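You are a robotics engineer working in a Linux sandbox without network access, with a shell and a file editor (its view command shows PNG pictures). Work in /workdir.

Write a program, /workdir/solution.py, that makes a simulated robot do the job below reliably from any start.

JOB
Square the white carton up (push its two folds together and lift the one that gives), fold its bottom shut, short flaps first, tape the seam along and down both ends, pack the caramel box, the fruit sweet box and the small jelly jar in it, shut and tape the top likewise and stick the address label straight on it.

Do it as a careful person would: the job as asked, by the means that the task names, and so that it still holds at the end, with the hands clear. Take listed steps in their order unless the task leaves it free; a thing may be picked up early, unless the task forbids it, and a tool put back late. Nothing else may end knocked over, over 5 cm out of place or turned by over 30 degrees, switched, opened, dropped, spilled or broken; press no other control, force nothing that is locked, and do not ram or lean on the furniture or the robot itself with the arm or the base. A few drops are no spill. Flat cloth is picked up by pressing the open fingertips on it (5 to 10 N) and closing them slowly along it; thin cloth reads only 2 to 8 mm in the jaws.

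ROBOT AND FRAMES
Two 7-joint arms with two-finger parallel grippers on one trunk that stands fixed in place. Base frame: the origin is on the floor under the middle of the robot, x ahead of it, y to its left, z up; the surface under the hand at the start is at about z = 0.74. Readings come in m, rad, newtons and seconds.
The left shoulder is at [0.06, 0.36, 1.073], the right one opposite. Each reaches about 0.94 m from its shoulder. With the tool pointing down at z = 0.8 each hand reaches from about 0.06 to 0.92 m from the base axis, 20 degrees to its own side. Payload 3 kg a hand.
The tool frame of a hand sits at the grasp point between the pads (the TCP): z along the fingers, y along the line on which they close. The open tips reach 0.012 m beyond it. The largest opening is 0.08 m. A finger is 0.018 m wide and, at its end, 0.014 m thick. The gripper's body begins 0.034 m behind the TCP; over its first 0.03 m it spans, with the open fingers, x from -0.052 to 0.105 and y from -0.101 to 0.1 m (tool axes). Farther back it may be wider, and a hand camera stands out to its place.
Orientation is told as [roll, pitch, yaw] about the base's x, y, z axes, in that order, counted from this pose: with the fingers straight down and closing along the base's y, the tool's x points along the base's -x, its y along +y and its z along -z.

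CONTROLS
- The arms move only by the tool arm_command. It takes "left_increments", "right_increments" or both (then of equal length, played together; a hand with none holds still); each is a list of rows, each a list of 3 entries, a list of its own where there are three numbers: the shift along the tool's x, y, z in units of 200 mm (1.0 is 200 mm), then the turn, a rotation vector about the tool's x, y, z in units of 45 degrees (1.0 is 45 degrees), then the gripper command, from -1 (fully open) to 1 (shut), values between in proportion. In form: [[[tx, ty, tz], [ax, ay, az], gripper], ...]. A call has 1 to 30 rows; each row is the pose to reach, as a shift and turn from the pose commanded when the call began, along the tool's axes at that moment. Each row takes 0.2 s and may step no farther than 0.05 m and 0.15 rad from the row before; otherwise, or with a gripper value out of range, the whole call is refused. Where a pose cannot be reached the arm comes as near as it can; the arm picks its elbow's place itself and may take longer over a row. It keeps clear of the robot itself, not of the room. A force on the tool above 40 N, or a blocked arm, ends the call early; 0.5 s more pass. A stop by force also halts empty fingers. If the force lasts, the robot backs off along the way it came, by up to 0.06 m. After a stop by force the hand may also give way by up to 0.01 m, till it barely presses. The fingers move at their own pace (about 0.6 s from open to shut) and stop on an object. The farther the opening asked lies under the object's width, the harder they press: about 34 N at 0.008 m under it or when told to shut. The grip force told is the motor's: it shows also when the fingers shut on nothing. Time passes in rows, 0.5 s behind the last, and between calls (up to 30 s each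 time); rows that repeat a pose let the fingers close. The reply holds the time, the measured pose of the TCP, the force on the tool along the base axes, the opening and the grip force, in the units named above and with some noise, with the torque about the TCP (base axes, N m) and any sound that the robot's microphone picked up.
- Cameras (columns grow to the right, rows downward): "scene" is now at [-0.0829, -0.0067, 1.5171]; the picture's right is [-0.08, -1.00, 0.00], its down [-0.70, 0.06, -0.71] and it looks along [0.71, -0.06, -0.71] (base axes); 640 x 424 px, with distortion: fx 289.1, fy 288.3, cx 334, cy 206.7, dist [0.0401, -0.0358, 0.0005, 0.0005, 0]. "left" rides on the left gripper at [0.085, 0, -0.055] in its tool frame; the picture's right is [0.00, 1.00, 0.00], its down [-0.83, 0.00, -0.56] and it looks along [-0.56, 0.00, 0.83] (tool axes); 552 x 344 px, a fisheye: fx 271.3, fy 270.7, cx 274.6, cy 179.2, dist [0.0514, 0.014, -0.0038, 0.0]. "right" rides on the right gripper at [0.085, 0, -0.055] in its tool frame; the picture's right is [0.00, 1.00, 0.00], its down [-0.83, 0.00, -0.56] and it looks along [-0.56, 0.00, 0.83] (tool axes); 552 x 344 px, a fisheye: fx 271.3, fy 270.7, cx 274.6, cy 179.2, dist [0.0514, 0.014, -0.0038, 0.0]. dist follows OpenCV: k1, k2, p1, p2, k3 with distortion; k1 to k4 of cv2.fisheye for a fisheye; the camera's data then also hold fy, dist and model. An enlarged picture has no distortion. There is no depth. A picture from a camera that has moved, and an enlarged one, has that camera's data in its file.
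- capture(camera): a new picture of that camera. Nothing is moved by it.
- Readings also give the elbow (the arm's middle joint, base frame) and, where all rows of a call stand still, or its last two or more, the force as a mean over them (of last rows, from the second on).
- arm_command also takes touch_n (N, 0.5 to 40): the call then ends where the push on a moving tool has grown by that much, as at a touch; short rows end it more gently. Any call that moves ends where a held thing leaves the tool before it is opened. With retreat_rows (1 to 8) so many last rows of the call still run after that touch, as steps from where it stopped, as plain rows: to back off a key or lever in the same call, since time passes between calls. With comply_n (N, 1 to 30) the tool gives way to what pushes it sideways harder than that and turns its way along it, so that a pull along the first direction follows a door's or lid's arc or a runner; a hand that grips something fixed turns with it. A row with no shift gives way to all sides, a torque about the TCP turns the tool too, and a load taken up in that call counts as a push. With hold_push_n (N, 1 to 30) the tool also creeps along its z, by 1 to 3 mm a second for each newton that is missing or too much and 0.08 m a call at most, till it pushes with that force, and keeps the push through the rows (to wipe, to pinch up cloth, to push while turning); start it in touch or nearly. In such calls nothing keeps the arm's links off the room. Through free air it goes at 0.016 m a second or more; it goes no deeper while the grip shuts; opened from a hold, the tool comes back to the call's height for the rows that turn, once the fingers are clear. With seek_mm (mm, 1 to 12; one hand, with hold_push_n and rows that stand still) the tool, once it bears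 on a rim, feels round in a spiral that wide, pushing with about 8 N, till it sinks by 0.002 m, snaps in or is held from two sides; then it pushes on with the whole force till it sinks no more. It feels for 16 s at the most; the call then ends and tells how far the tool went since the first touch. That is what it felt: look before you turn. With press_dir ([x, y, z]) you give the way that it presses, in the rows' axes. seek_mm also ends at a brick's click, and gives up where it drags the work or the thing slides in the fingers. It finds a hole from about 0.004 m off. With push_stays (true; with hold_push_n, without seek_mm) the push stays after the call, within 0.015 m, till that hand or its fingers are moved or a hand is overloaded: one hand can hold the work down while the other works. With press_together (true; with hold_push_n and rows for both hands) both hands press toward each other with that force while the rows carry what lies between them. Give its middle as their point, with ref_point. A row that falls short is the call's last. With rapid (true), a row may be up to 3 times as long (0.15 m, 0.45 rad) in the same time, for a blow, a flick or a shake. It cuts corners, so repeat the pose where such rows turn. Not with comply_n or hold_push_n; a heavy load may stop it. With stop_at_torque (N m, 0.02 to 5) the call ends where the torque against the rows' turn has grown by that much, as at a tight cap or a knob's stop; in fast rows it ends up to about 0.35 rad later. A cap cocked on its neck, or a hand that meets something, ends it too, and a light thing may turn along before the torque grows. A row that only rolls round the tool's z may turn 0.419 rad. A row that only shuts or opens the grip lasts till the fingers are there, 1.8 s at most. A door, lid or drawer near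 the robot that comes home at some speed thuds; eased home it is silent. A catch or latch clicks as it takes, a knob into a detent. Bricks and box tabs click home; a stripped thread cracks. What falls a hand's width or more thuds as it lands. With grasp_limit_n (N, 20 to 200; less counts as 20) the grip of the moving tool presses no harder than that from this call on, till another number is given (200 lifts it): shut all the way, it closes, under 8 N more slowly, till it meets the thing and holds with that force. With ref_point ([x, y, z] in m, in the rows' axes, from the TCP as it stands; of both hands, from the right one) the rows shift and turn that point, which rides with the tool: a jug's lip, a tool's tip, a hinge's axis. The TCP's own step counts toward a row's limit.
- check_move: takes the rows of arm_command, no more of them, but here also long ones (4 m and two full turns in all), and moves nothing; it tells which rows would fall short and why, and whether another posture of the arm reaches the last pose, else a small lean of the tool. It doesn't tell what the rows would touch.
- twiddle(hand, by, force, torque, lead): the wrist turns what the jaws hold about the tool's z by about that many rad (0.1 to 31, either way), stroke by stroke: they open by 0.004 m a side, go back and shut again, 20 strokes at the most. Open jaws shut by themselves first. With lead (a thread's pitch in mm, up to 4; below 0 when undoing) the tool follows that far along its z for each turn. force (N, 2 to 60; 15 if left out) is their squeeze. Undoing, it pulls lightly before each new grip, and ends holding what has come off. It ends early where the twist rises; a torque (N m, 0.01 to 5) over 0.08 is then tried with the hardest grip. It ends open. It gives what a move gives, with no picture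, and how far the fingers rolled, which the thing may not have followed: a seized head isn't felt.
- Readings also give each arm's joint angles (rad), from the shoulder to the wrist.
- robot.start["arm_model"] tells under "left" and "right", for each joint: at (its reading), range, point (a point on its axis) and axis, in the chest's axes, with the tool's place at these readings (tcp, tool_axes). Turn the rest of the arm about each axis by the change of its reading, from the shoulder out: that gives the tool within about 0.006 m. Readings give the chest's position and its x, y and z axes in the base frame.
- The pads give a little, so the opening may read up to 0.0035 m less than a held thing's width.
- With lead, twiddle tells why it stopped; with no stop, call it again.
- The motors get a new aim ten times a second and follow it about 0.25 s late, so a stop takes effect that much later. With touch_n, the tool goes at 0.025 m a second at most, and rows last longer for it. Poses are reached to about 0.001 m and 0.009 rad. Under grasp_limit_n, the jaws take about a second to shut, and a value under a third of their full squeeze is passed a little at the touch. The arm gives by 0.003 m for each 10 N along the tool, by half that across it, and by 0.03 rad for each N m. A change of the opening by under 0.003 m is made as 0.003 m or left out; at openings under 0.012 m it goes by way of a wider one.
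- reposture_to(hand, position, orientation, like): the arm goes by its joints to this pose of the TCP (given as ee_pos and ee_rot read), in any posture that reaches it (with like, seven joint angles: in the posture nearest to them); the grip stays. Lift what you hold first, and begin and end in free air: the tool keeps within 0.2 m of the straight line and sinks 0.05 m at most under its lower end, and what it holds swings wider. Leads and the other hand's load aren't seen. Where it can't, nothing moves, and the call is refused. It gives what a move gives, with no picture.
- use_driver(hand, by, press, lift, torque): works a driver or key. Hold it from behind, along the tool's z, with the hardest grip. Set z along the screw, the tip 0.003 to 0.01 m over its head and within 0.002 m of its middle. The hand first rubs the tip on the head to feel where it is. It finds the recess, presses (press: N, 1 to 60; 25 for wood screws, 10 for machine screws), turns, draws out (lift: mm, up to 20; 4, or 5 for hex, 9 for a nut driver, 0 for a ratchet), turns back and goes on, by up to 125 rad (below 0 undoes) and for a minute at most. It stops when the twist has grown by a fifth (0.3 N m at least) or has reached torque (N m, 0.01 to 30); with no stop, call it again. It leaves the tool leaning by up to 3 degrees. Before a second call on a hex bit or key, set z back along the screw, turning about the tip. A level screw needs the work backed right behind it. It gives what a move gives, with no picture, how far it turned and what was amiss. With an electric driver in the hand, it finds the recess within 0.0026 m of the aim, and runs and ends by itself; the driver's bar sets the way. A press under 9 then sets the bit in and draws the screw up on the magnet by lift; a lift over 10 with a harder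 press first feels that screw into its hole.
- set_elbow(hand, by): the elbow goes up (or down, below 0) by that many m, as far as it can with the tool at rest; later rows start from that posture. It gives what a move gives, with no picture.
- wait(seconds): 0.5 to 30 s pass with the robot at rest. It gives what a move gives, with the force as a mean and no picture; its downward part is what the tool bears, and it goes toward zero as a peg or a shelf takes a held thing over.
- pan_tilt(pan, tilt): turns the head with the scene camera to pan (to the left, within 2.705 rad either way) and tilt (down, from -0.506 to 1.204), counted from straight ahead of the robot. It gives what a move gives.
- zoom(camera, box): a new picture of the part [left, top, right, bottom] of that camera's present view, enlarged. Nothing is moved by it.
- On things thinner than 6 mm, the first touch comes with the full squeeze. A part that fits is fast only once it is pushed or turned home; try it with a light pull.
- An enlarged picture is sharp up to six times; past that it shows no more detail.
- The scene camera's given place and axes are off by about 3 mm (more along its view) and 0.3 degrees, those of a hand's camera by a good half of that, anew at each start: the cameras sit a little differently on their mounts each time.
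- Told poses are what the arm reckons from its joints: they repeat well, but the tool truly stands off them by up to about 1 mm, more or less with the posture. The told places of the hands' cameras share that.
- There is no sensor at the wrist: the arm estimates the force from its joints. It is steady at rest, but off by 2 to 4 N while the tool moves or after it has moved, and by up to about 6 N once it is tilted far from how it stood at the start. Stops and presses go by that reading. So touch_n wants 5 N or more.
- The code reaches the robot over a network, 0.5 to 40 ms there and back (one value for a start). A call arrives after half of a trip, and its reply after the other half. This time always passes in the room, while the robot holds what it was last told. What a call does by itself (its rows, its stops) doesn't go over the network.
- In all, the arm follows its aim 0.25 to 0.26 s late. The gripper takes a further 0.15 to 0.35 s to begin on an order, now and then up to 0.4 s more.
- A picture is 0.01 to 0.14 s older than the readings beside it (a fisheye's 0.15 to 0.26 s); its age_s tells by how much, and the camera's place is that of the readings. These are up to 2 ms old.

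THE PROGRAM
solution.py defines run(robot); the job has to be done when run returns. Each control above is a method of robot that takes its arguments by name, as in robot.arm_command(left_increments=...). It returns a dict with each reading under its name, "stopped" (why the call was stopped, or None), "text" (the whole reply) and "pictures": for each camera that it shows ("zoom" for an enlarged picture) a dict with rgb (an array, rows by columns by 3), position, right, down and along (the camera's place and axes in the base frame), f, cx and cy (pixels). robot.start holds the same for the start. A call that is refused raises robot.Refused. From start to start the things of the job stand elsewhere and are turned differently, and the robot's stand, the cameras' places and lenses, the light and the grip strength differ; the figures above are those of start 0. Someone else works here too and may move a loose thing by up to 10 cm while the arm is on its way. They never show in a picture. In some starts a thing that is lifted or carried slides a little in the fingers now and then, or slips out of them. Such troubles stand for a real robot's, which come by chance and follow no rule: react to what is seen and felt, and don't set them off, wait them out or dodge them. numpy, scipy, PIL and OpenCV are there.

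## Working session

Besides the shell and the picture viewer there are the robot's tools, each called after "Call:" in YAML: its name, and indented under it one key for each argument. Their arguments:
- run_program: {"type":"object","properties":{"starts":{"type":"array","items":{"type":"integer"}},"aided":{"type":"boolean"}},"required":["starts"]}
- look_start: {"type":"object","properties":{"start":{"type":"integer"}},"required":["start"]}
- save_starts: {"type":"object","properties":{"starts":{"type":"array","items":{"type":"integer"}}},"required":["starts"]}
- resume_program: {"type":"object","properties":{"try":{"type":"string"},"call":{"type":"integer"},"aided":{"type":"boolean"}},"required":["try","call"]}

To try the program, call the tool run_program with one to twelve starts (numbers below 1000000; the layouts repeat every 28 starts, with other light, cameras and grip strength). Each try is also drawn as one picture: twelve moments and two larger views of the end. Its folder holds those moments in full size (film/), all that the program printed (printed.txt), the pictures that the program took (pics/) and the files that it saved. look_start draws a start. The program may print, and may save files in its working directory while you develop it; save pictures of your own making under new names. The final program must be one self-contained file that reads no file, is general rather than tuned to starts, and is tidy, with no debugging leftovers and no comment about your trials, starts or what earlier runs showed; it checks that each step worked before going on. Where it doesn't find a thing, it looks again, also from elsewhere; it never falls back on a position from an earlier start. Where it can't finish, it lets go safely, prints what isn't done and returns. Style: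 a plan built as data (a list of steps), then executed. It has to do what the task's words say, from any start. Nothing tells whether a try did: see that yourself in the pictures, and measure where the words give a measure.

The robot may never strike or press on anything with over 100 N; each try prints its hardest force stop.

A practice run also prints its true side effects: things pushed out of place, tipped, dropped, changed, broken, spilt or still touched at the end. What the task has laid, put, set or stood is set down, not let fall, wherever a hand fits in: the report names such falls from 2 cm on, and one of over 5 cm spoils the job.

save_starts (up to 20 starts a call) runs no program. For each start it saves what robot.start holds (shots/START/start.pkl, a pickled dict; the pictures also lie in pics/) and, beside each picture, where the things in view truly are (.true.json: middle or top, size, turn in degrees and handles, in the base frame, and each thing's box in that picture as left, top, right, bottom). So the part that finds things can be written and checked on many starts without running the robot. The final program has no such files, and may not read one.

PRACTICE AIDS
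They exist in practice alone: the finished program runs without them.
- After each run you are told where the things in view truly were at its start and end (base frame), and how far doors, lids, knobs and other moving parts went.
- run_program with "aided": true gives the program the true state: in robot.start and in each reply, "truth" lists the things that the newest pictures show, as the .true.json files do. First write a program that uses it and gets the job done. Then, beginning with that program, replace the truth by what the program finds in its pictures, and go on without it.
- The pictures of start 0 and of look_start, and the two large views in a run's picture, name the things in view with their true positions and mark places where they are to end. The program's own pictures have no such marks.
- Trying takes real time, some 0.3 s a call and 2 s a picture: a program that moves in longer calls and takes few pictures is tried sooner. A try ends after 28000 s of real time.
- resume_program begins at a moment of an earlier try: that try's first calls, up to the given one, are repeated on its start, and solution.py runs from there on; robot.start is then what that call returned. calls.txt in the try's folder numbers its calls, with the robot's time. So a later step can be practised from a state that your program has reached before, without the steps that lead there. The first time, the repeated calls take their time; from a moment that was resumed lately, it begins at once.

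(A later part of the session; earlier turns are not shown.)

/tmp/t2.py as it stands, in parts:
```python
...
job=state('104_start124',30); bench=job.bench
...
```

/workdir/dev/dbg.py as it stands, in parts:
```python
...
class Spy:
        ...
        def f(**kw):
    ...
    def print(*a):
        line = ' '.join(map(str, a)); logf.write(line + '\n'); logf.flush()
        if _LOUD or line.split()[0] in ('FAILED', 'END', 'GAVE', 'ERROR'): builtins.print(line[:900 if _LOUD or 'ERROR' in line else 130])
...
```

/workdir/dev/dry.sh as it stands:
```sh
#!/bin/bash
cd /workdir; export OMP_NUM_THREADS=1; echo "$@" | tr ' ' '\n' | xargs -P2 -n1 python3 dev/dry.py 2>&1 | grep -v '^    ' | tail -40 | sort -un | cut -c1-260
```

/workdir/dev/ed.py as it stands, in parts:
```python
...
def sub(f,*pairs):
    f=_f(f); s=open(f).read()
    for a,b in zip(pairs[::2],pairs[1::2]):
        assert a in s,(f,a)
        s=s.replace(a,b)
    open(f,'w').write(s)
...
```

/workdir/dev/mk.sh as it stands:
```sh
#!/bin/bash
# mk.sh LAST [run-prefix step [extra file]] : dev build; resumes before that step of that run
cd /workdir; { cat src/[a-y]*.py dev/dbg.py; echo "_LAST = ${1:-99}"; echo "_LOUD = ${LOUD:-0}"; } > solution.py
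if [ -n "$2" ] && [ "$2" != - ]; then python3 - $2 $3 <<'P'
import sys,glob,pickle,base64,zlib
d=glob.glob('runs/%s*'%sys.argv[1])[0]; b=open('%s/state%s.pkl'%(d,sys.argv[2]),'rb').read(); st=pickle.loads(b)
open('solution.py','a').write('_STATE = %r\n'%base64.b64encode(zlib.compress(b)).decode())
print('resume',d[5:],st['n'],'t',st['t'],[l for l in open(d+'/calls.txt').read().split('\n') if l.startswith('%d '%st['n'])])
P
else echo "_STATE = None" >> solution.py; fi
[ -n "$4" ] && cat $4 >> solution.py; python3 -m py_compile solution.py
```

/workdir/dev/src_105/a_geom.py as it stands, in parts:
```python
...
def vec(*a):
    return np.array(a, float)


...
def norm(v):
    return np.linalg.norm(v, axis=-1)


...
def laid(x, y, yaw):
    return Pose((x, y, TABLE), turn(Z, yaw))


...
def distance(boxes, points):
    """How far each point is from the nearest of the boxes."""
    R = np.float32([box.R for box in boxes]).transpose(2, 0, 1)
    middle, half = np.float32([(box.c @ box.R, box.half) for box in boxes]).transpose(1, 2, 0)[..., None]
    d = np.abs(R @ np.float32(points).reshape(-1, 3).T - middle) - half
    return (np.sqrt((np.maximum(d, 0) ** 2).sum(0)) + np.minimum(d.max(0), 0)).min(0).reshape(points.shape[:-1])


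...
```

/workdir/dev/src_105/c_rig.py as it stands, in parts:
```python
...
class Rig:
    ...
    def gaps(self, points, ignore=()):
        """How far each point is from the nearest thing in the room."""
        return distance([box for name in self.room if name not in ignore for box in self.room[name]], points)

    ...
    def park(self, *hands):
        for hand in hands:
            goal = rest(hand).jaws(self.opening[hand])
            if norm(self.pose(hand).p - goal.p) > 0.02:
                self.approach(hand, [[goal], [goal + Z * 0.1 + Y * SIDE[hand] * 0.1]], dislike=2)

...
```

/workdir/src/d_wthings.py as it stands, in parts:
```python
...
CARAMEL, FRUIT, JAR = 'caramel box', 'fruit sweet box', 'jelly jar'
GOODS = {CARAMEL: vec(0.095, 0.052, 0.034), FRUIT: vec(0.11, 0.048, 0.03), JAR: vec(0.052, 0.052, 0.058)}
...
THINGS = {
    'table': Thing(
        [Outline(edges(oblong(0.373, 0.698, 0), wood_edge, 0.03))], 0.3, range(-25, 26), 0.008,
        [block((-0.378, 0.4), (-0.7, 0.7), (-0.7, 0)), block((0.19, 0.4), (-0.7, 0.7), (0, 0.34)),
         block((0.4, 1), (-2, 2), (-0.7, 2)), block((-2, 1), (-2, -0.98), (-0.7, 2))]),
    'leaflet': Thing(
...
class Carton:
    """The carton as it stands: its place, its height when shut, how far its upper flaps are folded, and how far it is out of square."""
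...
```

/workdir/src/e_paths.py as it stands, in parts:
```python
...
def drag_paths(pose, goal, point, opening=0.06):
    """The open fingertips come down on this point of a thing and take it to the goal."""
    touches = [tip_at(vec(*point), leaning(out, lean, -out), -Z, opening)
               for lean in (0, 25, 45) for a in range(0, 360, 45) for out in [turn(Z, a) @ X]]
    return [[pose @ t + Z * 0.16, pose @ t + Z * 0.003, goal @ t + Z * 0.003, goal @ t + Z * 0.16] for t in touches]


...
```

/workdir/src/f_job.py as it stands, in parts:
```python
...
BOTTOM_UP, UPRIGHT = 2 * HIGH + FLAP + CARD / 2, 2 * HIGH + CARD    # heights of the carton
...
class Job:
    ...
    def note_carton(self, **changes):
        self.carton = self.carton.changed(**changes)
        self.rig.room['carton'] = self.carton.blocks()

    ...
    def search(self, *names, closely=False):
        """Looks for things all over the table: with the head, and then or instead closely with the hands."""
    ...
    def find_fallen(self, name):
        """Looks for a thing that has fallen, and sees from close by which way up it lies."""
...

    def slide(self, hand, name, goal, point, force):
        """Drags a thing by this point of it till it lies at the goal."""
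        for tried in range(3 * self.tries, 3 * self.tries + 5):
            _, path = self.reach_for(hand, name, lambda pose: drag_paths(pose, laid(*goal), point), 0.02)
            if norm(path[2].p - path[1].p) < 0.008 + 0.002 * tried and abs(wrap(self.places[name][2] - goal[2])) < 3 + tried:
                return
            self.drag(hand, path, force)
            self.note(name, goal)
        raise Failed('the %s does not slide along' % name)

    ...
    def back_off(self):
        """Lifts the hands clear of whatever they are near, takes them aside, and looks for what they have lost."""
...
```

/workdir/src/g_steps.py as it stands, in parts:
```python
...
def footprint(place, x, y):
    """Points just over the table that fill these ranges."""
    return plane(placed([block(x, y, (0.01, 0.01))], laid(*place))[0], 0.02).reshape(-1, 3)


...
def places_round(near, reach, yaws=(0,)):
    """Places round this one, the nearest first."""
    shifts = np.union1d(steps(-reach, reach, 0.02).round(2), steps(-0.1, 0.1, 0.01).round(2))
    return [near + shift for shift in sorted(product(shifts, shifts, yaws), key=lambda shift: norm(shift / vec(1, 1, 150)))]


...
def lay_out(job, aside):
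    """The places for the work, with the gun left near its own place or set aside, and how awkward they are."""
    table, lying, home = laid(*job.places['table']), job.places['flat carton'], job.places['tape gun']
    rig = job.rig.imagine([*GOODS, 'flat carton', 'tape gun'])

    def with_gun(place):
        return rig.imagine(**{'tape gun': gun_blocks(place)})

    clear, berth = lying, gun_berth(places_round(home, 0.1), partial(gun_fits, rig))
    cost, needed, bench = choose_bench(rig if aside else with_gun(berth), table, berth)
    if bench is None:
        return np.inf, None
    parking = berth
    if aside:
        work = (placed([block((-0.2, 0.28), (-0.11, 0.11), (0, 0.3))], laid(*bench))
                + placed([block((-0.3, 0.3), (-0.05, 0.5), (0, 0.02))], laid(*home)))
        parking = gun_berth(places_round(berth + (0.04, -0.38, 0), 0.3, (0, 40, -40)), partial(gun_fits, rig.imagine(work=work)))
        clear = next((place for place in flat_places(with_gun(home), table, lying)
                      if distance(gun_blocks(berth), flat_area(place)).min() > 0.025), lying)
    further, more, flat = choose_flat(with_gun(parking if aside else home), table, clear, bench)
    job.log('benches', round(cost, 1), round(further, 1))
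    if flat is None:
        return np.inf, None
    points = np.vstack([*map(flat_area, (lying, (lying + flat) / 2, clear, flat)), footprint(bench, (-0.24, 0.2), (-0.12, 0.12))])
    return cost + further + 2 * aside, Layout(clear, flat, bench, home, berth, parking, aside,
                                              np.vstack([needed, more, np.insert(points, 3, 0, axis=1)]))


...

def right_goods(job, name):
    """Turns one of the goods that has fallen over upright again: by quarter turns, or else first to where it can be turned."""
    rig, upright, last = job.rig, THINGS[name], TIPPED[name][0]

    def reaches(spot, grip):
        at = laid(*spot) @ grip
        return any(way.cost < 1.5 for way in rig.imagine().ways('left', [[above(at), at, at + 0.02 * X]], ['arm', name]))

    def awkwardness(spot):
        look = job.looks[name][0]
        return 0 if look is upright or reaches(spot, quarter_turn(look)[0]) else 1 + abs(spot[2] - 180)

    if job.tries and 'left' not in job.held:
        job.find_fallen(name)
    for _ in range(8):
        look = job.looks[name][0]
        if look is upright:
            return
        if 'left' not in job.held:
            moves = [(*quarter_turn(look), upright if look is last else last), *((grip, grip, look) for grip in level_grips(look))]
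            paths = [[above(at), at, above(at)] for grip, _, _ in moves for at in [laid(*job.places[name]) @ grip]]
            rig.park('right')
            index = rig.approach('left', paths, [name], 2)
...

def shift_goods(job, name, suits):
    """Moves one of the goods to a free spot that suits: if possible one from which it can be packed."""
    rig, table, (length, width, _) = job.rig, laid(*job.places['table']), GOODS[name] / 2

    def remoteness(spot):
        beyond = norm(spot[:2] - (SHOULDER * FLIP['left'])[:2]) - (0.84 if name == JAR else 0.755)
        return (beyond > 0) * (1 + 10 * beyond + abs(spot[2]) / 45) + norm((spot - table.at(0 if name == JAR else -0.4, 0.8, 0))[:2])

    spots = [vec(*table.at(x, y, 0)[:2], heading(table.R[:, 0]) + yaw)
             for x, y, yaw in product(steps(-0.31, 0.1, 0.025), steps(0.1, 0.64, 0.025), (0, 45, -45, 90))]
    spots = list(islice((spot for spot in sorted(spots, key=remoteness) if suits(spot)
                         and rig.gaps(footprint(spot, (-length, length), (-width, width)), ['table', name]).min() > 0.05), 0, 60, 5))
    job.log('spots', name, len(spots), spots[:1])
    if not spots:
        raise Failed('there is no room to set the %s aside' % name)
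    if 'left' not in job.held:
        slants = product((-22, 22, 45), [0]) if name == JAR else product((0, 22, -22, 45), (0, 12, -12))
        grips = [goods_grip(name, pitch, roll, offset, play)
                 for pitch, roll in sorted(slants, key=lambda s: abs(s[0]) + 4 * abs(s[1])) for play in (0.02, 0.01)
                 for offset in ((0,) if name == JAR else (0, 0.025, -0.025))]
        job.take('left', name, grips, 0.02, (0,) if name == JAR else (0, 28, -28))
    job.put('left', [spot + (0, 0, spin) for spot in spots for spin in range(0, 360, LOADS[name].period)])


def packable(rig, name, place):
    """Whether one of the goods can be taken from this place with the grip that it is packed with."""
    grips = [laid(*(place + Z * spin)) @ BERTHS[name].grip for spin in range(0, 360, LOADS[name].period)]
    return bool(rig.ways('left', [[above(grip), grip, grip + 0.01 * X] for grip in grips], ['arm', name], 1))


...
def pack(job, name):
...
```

```bash
cd /workdir && export OMP_NUM_THREADS=1 && python3 - <<'E'
exec(open('/workdir/dev/ed.py').read())
sub('f_job','''    def slide(self, hand, name, goal, point, force):''','''    def slide(self, hand, name, goal, point, force, opening=0.06):''',
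'''drag_paths(pose, laid(*goal), point), 0.02)''','''drag_paths(pose, laid(*goal), point, opening), 0.02)''')
sub('g_steps','''def right_goods(job, name):''','''def free_goods(job, name):
    """Drags one of the goods that lies hemmed in to the nearest spot with room for the fingers."""
    rig, lying, (length, width, height) = job.rig, job.places[name], GOODS[name] / 2

    def gap(spot):
        points = footprint(spot, (-length, length), (-width, width))
        return min(rig.gaps(points, ['table', name]).min(), 0.03 - distance(rig.room['table'], points - Z * 0.2).max())

    least = min(0.02, gap(lying) - 0.002)
    goal = next((spot for spot in places_round(lying, 0.2)
                 if gap(spot) > 0.045 and min(map(gap, np.linspace(lying, spot, 8))) > least
                 and (job.tries < 2 or packable(rig, name, spot))), lying)
    if norm(goal - lying) > 0.02:
        rig.park('right')
        job.slide('left', name, goal, (0, 0, 2 * height), 5, 0.02)


def right_goods(job, name):''',
'''    if job.tries and 'left' not in job.held:
        job.find_fallen(name)
    for _ in range(8):''','''    for _ in range(8):''',
'''def shift_goods(job, name, suits):''','''def recover_goods(job, name):
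    """After a mishap, finds one of the goods again and gets it to lie free and upright."""
    if job.tries and 'left' not in job.held:
        job.find_fallen(name)
        if job.looks[name][0] is THINGS[name] and (name != JAR or job.tries > 1):
            with suppress(Failed):
                free_goods(job, name)
    right_goods(job, name)


def shift_goods(job, name, suits):''',
'''        right_goods(job, name)
        later''','''        recover_goods(job, name)
        later''',
'''    rig = job.rig
    right_goods(job, name)''','''    rig = job.rig
    recover_goods(job, name)''')
E
grep -n "drag_paths(" src/*.py; grep -n "'table':" -A4 src/d_wthings.py; sed -n '/^def distance/,/^def /p' src/a_geom.py; sed -n '/^class Carton/,/def blocks/p' src/d_wthings.py
```

```text
src/e_paths.py:26:def drag_paths(pose, goal, point, opening=0.06):
src/f_job.py:207:            _, path = self.reach_for(hand, name, lambda pose: drag_paths(pose, laid(*goal), point, opening), 0.02)
src/g_steps.py:715:        return gun_fits(rig, berth) and rig.ways('right', drag_paths(laid(*berth), laid(*home), GUN_HUB), ['arm', 'tape gun'], 1)
28:    'table': Thing(
29-        [Outline(edges(oblong(0.373, 0.698, 0), wood_edge, 0.03))], 0.3, range(-25, 26), 0.008,
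30-        [block((-0.378, 0.4), (-0.7, 0.7), (-0.7, 0)), block((0.19, 0.4), (-0.7, 0.7), (0, 0.34)),
31-         block((0.4, 1), (-2, 2), (-0.7, 2)), block((-2, 1), (-2, -0.98), (-0.7, 2))]),
32-    'leaflet': Thing(
def distance(boxes, points):
    """How far each point is from the nearest of the boxes."""
    R = np.float32([box.R for box in boxes]).transpose(2, 0, 1)
    middle, half = np.float32([(box.c @ box.R, box.half) for box in boxes]).transpose(1, 2, 0)[..., None]
    d = np.abs(R @ np.float32(points).reshape(-1, 3).T - middle) - half
    return (np.sqrt((np.maximum(d, 0) ** 2).sum(0)) + np.minimum(d.max(0), 0)).min(0).reshape(points.shape[:-1])


def apart(a, a_radii, b, b_radii):
class Carton:
    """The carton as it stands: its place, its height when shut, how far its upper flaps are folded, and how far it is out of square."""

    def __init__(self, place, height, short=0.0, long=0.0, skew=0.0):
        self.place, self.height, self.short, self.long, self.skew = vec(*place), height, short, long, skew
        self.pose = laid(*place) + Z * height
        self.at = self.pose.at
        self.u, self.w, _ = self.pose.R.T

    def changed(self, **changes):
        return Carton(**dict(place=self.place, height=self.height, short=self.short, long=self.long, skew=self.skew) | changes)

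    def panels(self, x, y, yaw, skew=0.0, *bends):
        """Its outline at another place, out of square by so much, and with each flap bent a little further."""
        top = laid(x, y, yaw) + Z * self.height
        u, w = top.R[:, 0], turn(Z, skew) @ top.R[:, 1]
        a, b = u * (LONG + CARD), w * (WIDE + CARD)
        panels = prism(top.p - a - b - Z * CARD / 2, 2 * a, 2 * b, Z * (CARD - self.height))
        hinges = [(s * u, LONG, w * WIDE, 1.5, self.short) for s in (-1, 1)] + [(s * w, WIDE, u * LONG, 0.5, self.long) for s in (-1, 1)]
        for (out, reach, half, layers, angle), bend in zip(hinges, bends or [0] * 4):
            along = Z * cos(angle + bend) - out * sin(angle + bend)
            outside = out * cos(angle + bend) + Z * sin(angle + bend)
            panels.append((top.p + out * reach + (out / 2 + outside / 2 - Z * layers) * CARD - half, 2 * half, along * FLAP))
        return Panels(panels)

    def blocks(self):
```

```bash
cd /workdir && cat > /tmp/x3.py <<'E'
def extra(job):
    job.rig.robot.tag='x'
    job.bench = vec(0.587, 0.05, -54); job.carton = Carton(job.bench, UPRIGHT); job.note_carton()
    job.search('leaflet', 'tape gun', 'label', FRUIT, CARAMEL, JAR)
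    for name in (CARAMEL, FRUIT):
      for tries in range(name == CARAMEL, 4):
        job.tries = tries
        try: pack(job, name); break
        except Failed as e: print('FAILED', e, [f.name for f in _tb.extract_tb(e.__traceback__)][1:5]); job.back_off()
E
LOUD=1 dev/mk.sh -1 - 0 /tmp/x3.py; sed -n 366,371p runs/108_start1008/calls.txt
```

```text
366 741.7 s arm_command
367 743.2 s arm_command
368 744.9 s reposture_to
369 746.4 s reposture_to
370 747.8 s reposture_to
371 747.9 s capture
```

Call:
resume_program:
  try: "108_start1008"
  call: 370
  aided: true

```text
start 1008: the program ran to its end; ended at 891 s after 77 calls; force stops 0; side effects: none; picture: runs/109_start1008/film.png
truly, at the start (base frame, m): white carton middle [0.647, 0.03, 0.742], turned -77.0 degrees; caramel box middle [0.574, 0.294, 0.757], turned -132.0 degrees; white carton inside top [0.601, 0.019, 0.828], turned -77.0 degrees; fruit sweet box middle [0.681, 0.316, 0.755], turned -108.0 degrees; small jelly jar middle [0.833, 0.338, 0.769], turned -159.0 degrees; address label middle [0.706, -0.485, 0.815], turned -97.0 degrees; white carton back bottom flap middle [0.59, -0.157, 0.752], turned to 0.0 degrees (shut 90.0, open 0.0); white carton back wall middle [0.684, -0.136, 0.752], turned to 178.0 degrees (shut 90.0, open 0.0); red tape gun middle [0.697, -0.328, 0.769], turned 4.0 degrees; white carton back top flap middle [0.778, -0.115, 0.752], turned to 0.0 degrees (shut 90.0, open 0.0); white carton front bottom flap middle [0.553, 0.009, 0.742], turned to 0.0 degrees (shut 90.0, open 0.0); white carton left bottom flap middle [0.549, 0.044, 0.749], turned to 0.0 degrees (shut 90.0, open 0.0); white carton left wall middle [0.639, 0.064, 0.749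], turned to 2.0 degrees (shut 90.0, open 0.0); white carton front top flap middle [0.741, 0.051, 0.742], turned to 0.0 degrees (shut 90.0, open 0.0); white carton left top flap middle [0.729, 0.084, 0.749], turned to 0.0 degrees (shut 90.0, open 0.0); label feeder middle [0.732, -0.488, 0.777], turned -97.0 degrees
truly, at the end (base frame, m): white carton middle [0.659, 0.097, 0.795], turned -54.0 degrees; caramel box middle [0.634, 0.046, 0.764], turned -144.0 degrees; white carton inside top [0.589, 0.046, 0.748], turned -54.0 degrees; fruit sweet box middle [0.555, 0.065, 0.763], turned -145.0 degrees; small jelly jar middle [0.833, 0.338, 0.769], turned -159.0 degrees; address label middle [0.706, -0.485, 0.815], turned -97.0 degrees; white carton back top flap middle [0.519, -0.004, 0.891], turned to 0.9 degrees (shut 90.0, open 0.0); white carton left top flap middle [0.518, 0.144, 0.887], turned to 1.3 degrees (shut 90.0, open 0.0); white carton front top flap middle [0.659, 0.097, 0.891], turned to -0.1 degrees (shut 90.0, open 0.0); white carton right top flap middle [0.66, -0.053, 0.887], turned to -0.0 degrees (shut 90.0, open 0.0); white carton back wall middle [0.518, -0.005, 0.795], turned to 90.0 degrees (shut 90.0, open 0.0); white carton left wall middle [0.517, 0.145, 0.795], turned to 90.0 degrees (shut 90.0, open 0.0); white carton right wall middle [0.66, -0.053, 0.795], turned to 90.0 degrees (shut 90.0, open 0.0); white carton back bottom flap middle [0.553, 0.021, 0.742], turned to 90.4 degrees (shut 90.0, open 0.0); white carton left bottom flap middle [0.542, 0.11, 0.746], turned to 90.2 degrees (shut 90.0, open 0.0); white carton front bottom flap middle [0.624, 0.072, 0.742], turned to 90.4 degrees (shut 90.0, open 0.0)
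truly, parts that move: white carton back bottom flap turns from 90 (shut) to 0 (open) degrees: 0 at the start, -2.9 to 90.7 on the way, 90.4 at the end; white carton back wall turns from 90 (shut) to 0 (open) degrees: 178 at the start, 45 to 178 on the way, 90 at the end; white carton back top flap turns from 90 (shut) to 0 (open) degrees: 0 at the start, 0 to 1.1 on the way, 0.9 at the end; white carton front bottom flap turns from 90 (shut) to 0 (open) degrees: 0 at the start, 0 to 90.7 on the way, 90.4 at the end; white carton left bottom flap turns from 90 (shut) to 0 (open) degrees: 0 at the start, 0 to 158.6 on the way, 90.2 at the end; white carton left wall turns from 90 (shut) to 0 (open) degrees: 2 at the start, 2 to 135 on the way, 90 at the end; white carton front top flap turns from 90 (shut) to 0 (open) degrees: 0 at the start, -0.1 to 0.7 on the way, -0.1 at the end; white carton left top flap turns from 90 (shut) to 0 (open) degrees: 0 at the start, 0 to 1.3 on the way, 1.3 at the end
  find table [ 0.862 -0.029  0.315] 0.75 0.73 
  find leaflet [ 0.961  0.013 10.883] 0.83 0.77 
  find tape gun [ 0.698 -0.298  4.368] 0.74 0.93 
  find label [ 0.71  -0.483 -6.769] 0.99 1.00 ERR 4,2/0.2
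  find fruit sweet box [0.604 0.516 0.643] 1.00 1.00 ERR 6,5/-0.4
  find caramel box [ 0.624  0.578 -0.041] 0.91 0.88 ERR 3,6/-0.0
  find jelly jar [ 0.84   0.342 -0.   ] 1.00 1.00 ERR 7,4/0.0
  find caramel box [ 0.624  0.578 -0.219] 0.91 0.91 ERR 3,6/-0.2
  find caramel box [ 0.624  0.573 -0.154] 1.00 1.00 ERR 3,1/-0.2
  find caramel box [ 0.624  0.573 -0.25 ] 1.00 1.00 ERR 3,1/-0.3
  find caramel box [ 0.624  0.571 -0.026] 1.00 1.00 ERR 3,-1/-0.0
  !MOVED #21 caramel box [0.621 0.572 0.757] [0.62, 0.614, 0.757] 179.0 0
  find caramel box [ 0.622  0.612 -0.683] 1.00 1.00 ERR 2,-2/0.3
  find caramel box [ 0.619  0.612 -0.729] 0.98 1.00 ERR -1,-2/0.3
#32 grasp 0.051 F [-2. 0. 0.] [ 0. 0. -1.]
#37 sight [0.586 0.05 ] [-55.4 0.2 3.7 1.9 2. 5.2] 0.80 ERR 0,1/-1.4 lb=96 rb=95 th=90.0 c=[0.585 0.049 0.795] yaw=-53.9 tilt=0.0
#44 confirm [0.587 0.049] [-54.4 -0.5 3.1 2.1 1.7 5.4] 0.82 ERR 1,0/-0.4 rb=95 th=90.0 c=[0.585 0.049 0.795] yaw=-54.0 tilt=0.0
#47 lowered -0.0016 F [-0. -0. 2.] [ 0. 0. -1.] lb=95 rb=93 th=90.0 c=[0.586 0.049 0.795] yaw=-53.8 tilt=0.0
#51 out [('c', 23, 37, 27, 15), ('f', -369, 278, 15, 0), ('s', -92, 369, 29, 0)] F [-0. -0. -1.] [-1. -1. -1.] rb=94 th=90.0 c=[0.586 0.049 0.795] yaw=-53.8 tilt=0.0
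  find fruit sweet box [0.597 0.509 0.295] 1.00 1.00 ERR -1,-2/-0.7
#60 grasp 0.0473 F [-0. -2. 3.] [ 0. -1. -2.] lb=95 th=90.0 c=[0.586 0.049 0.795] yaw=-53.9 tilt=0.0
#64 sight [0.586 0.054] [-55.6 1.2 4.8 0.7 1.2 4.3] 0.79 ERR 0,5/-1.8 lb=95 rb=94 th=90.0 c=[0.586 0.049 0.795] yaw=-53.7 tilt=0.0
#70 confirm [0.587 0.053] [-54.9 0.8 3.7 0.9 0.7 4. ] 0.85 ERR 1,4/-1.2 lb=95 th=90.0 c=[0.586 0.049 0.795] yaw=-53.7 tilt=0.0
#73 lowered -0.0014 F [-0. 1. 0.] [ 1. 0. -2.] lb=94 rb=93 th=90.0 c=[0.588 0.046 0.795] yaw=-54.1 tilt=0.0
#77 out [('c', 33, 34, 24, 8), ('f', -28, -20, 23, 9), ('s', -91, 365, 29, 0)] F [0. 1. 0.] [ 1. -1. -1.] th=90.0 c=[0.588 0.046 0.795] yaw=-54.1 tilt=0.0
END #77 real 176
```

```bash
cd /workdir && export OMP_NUM_THREADS=1 && LAST=18 dev/dry.sh 0 1 && dev/mk.sh 99
```

```text
0 (choose wh 20s) C F [124 12] 2.4 #283 84rad 69deg 45s
1 (choose wh 20s) J C F [110 22] 2.0 #336 101rad 82deg 44s
```

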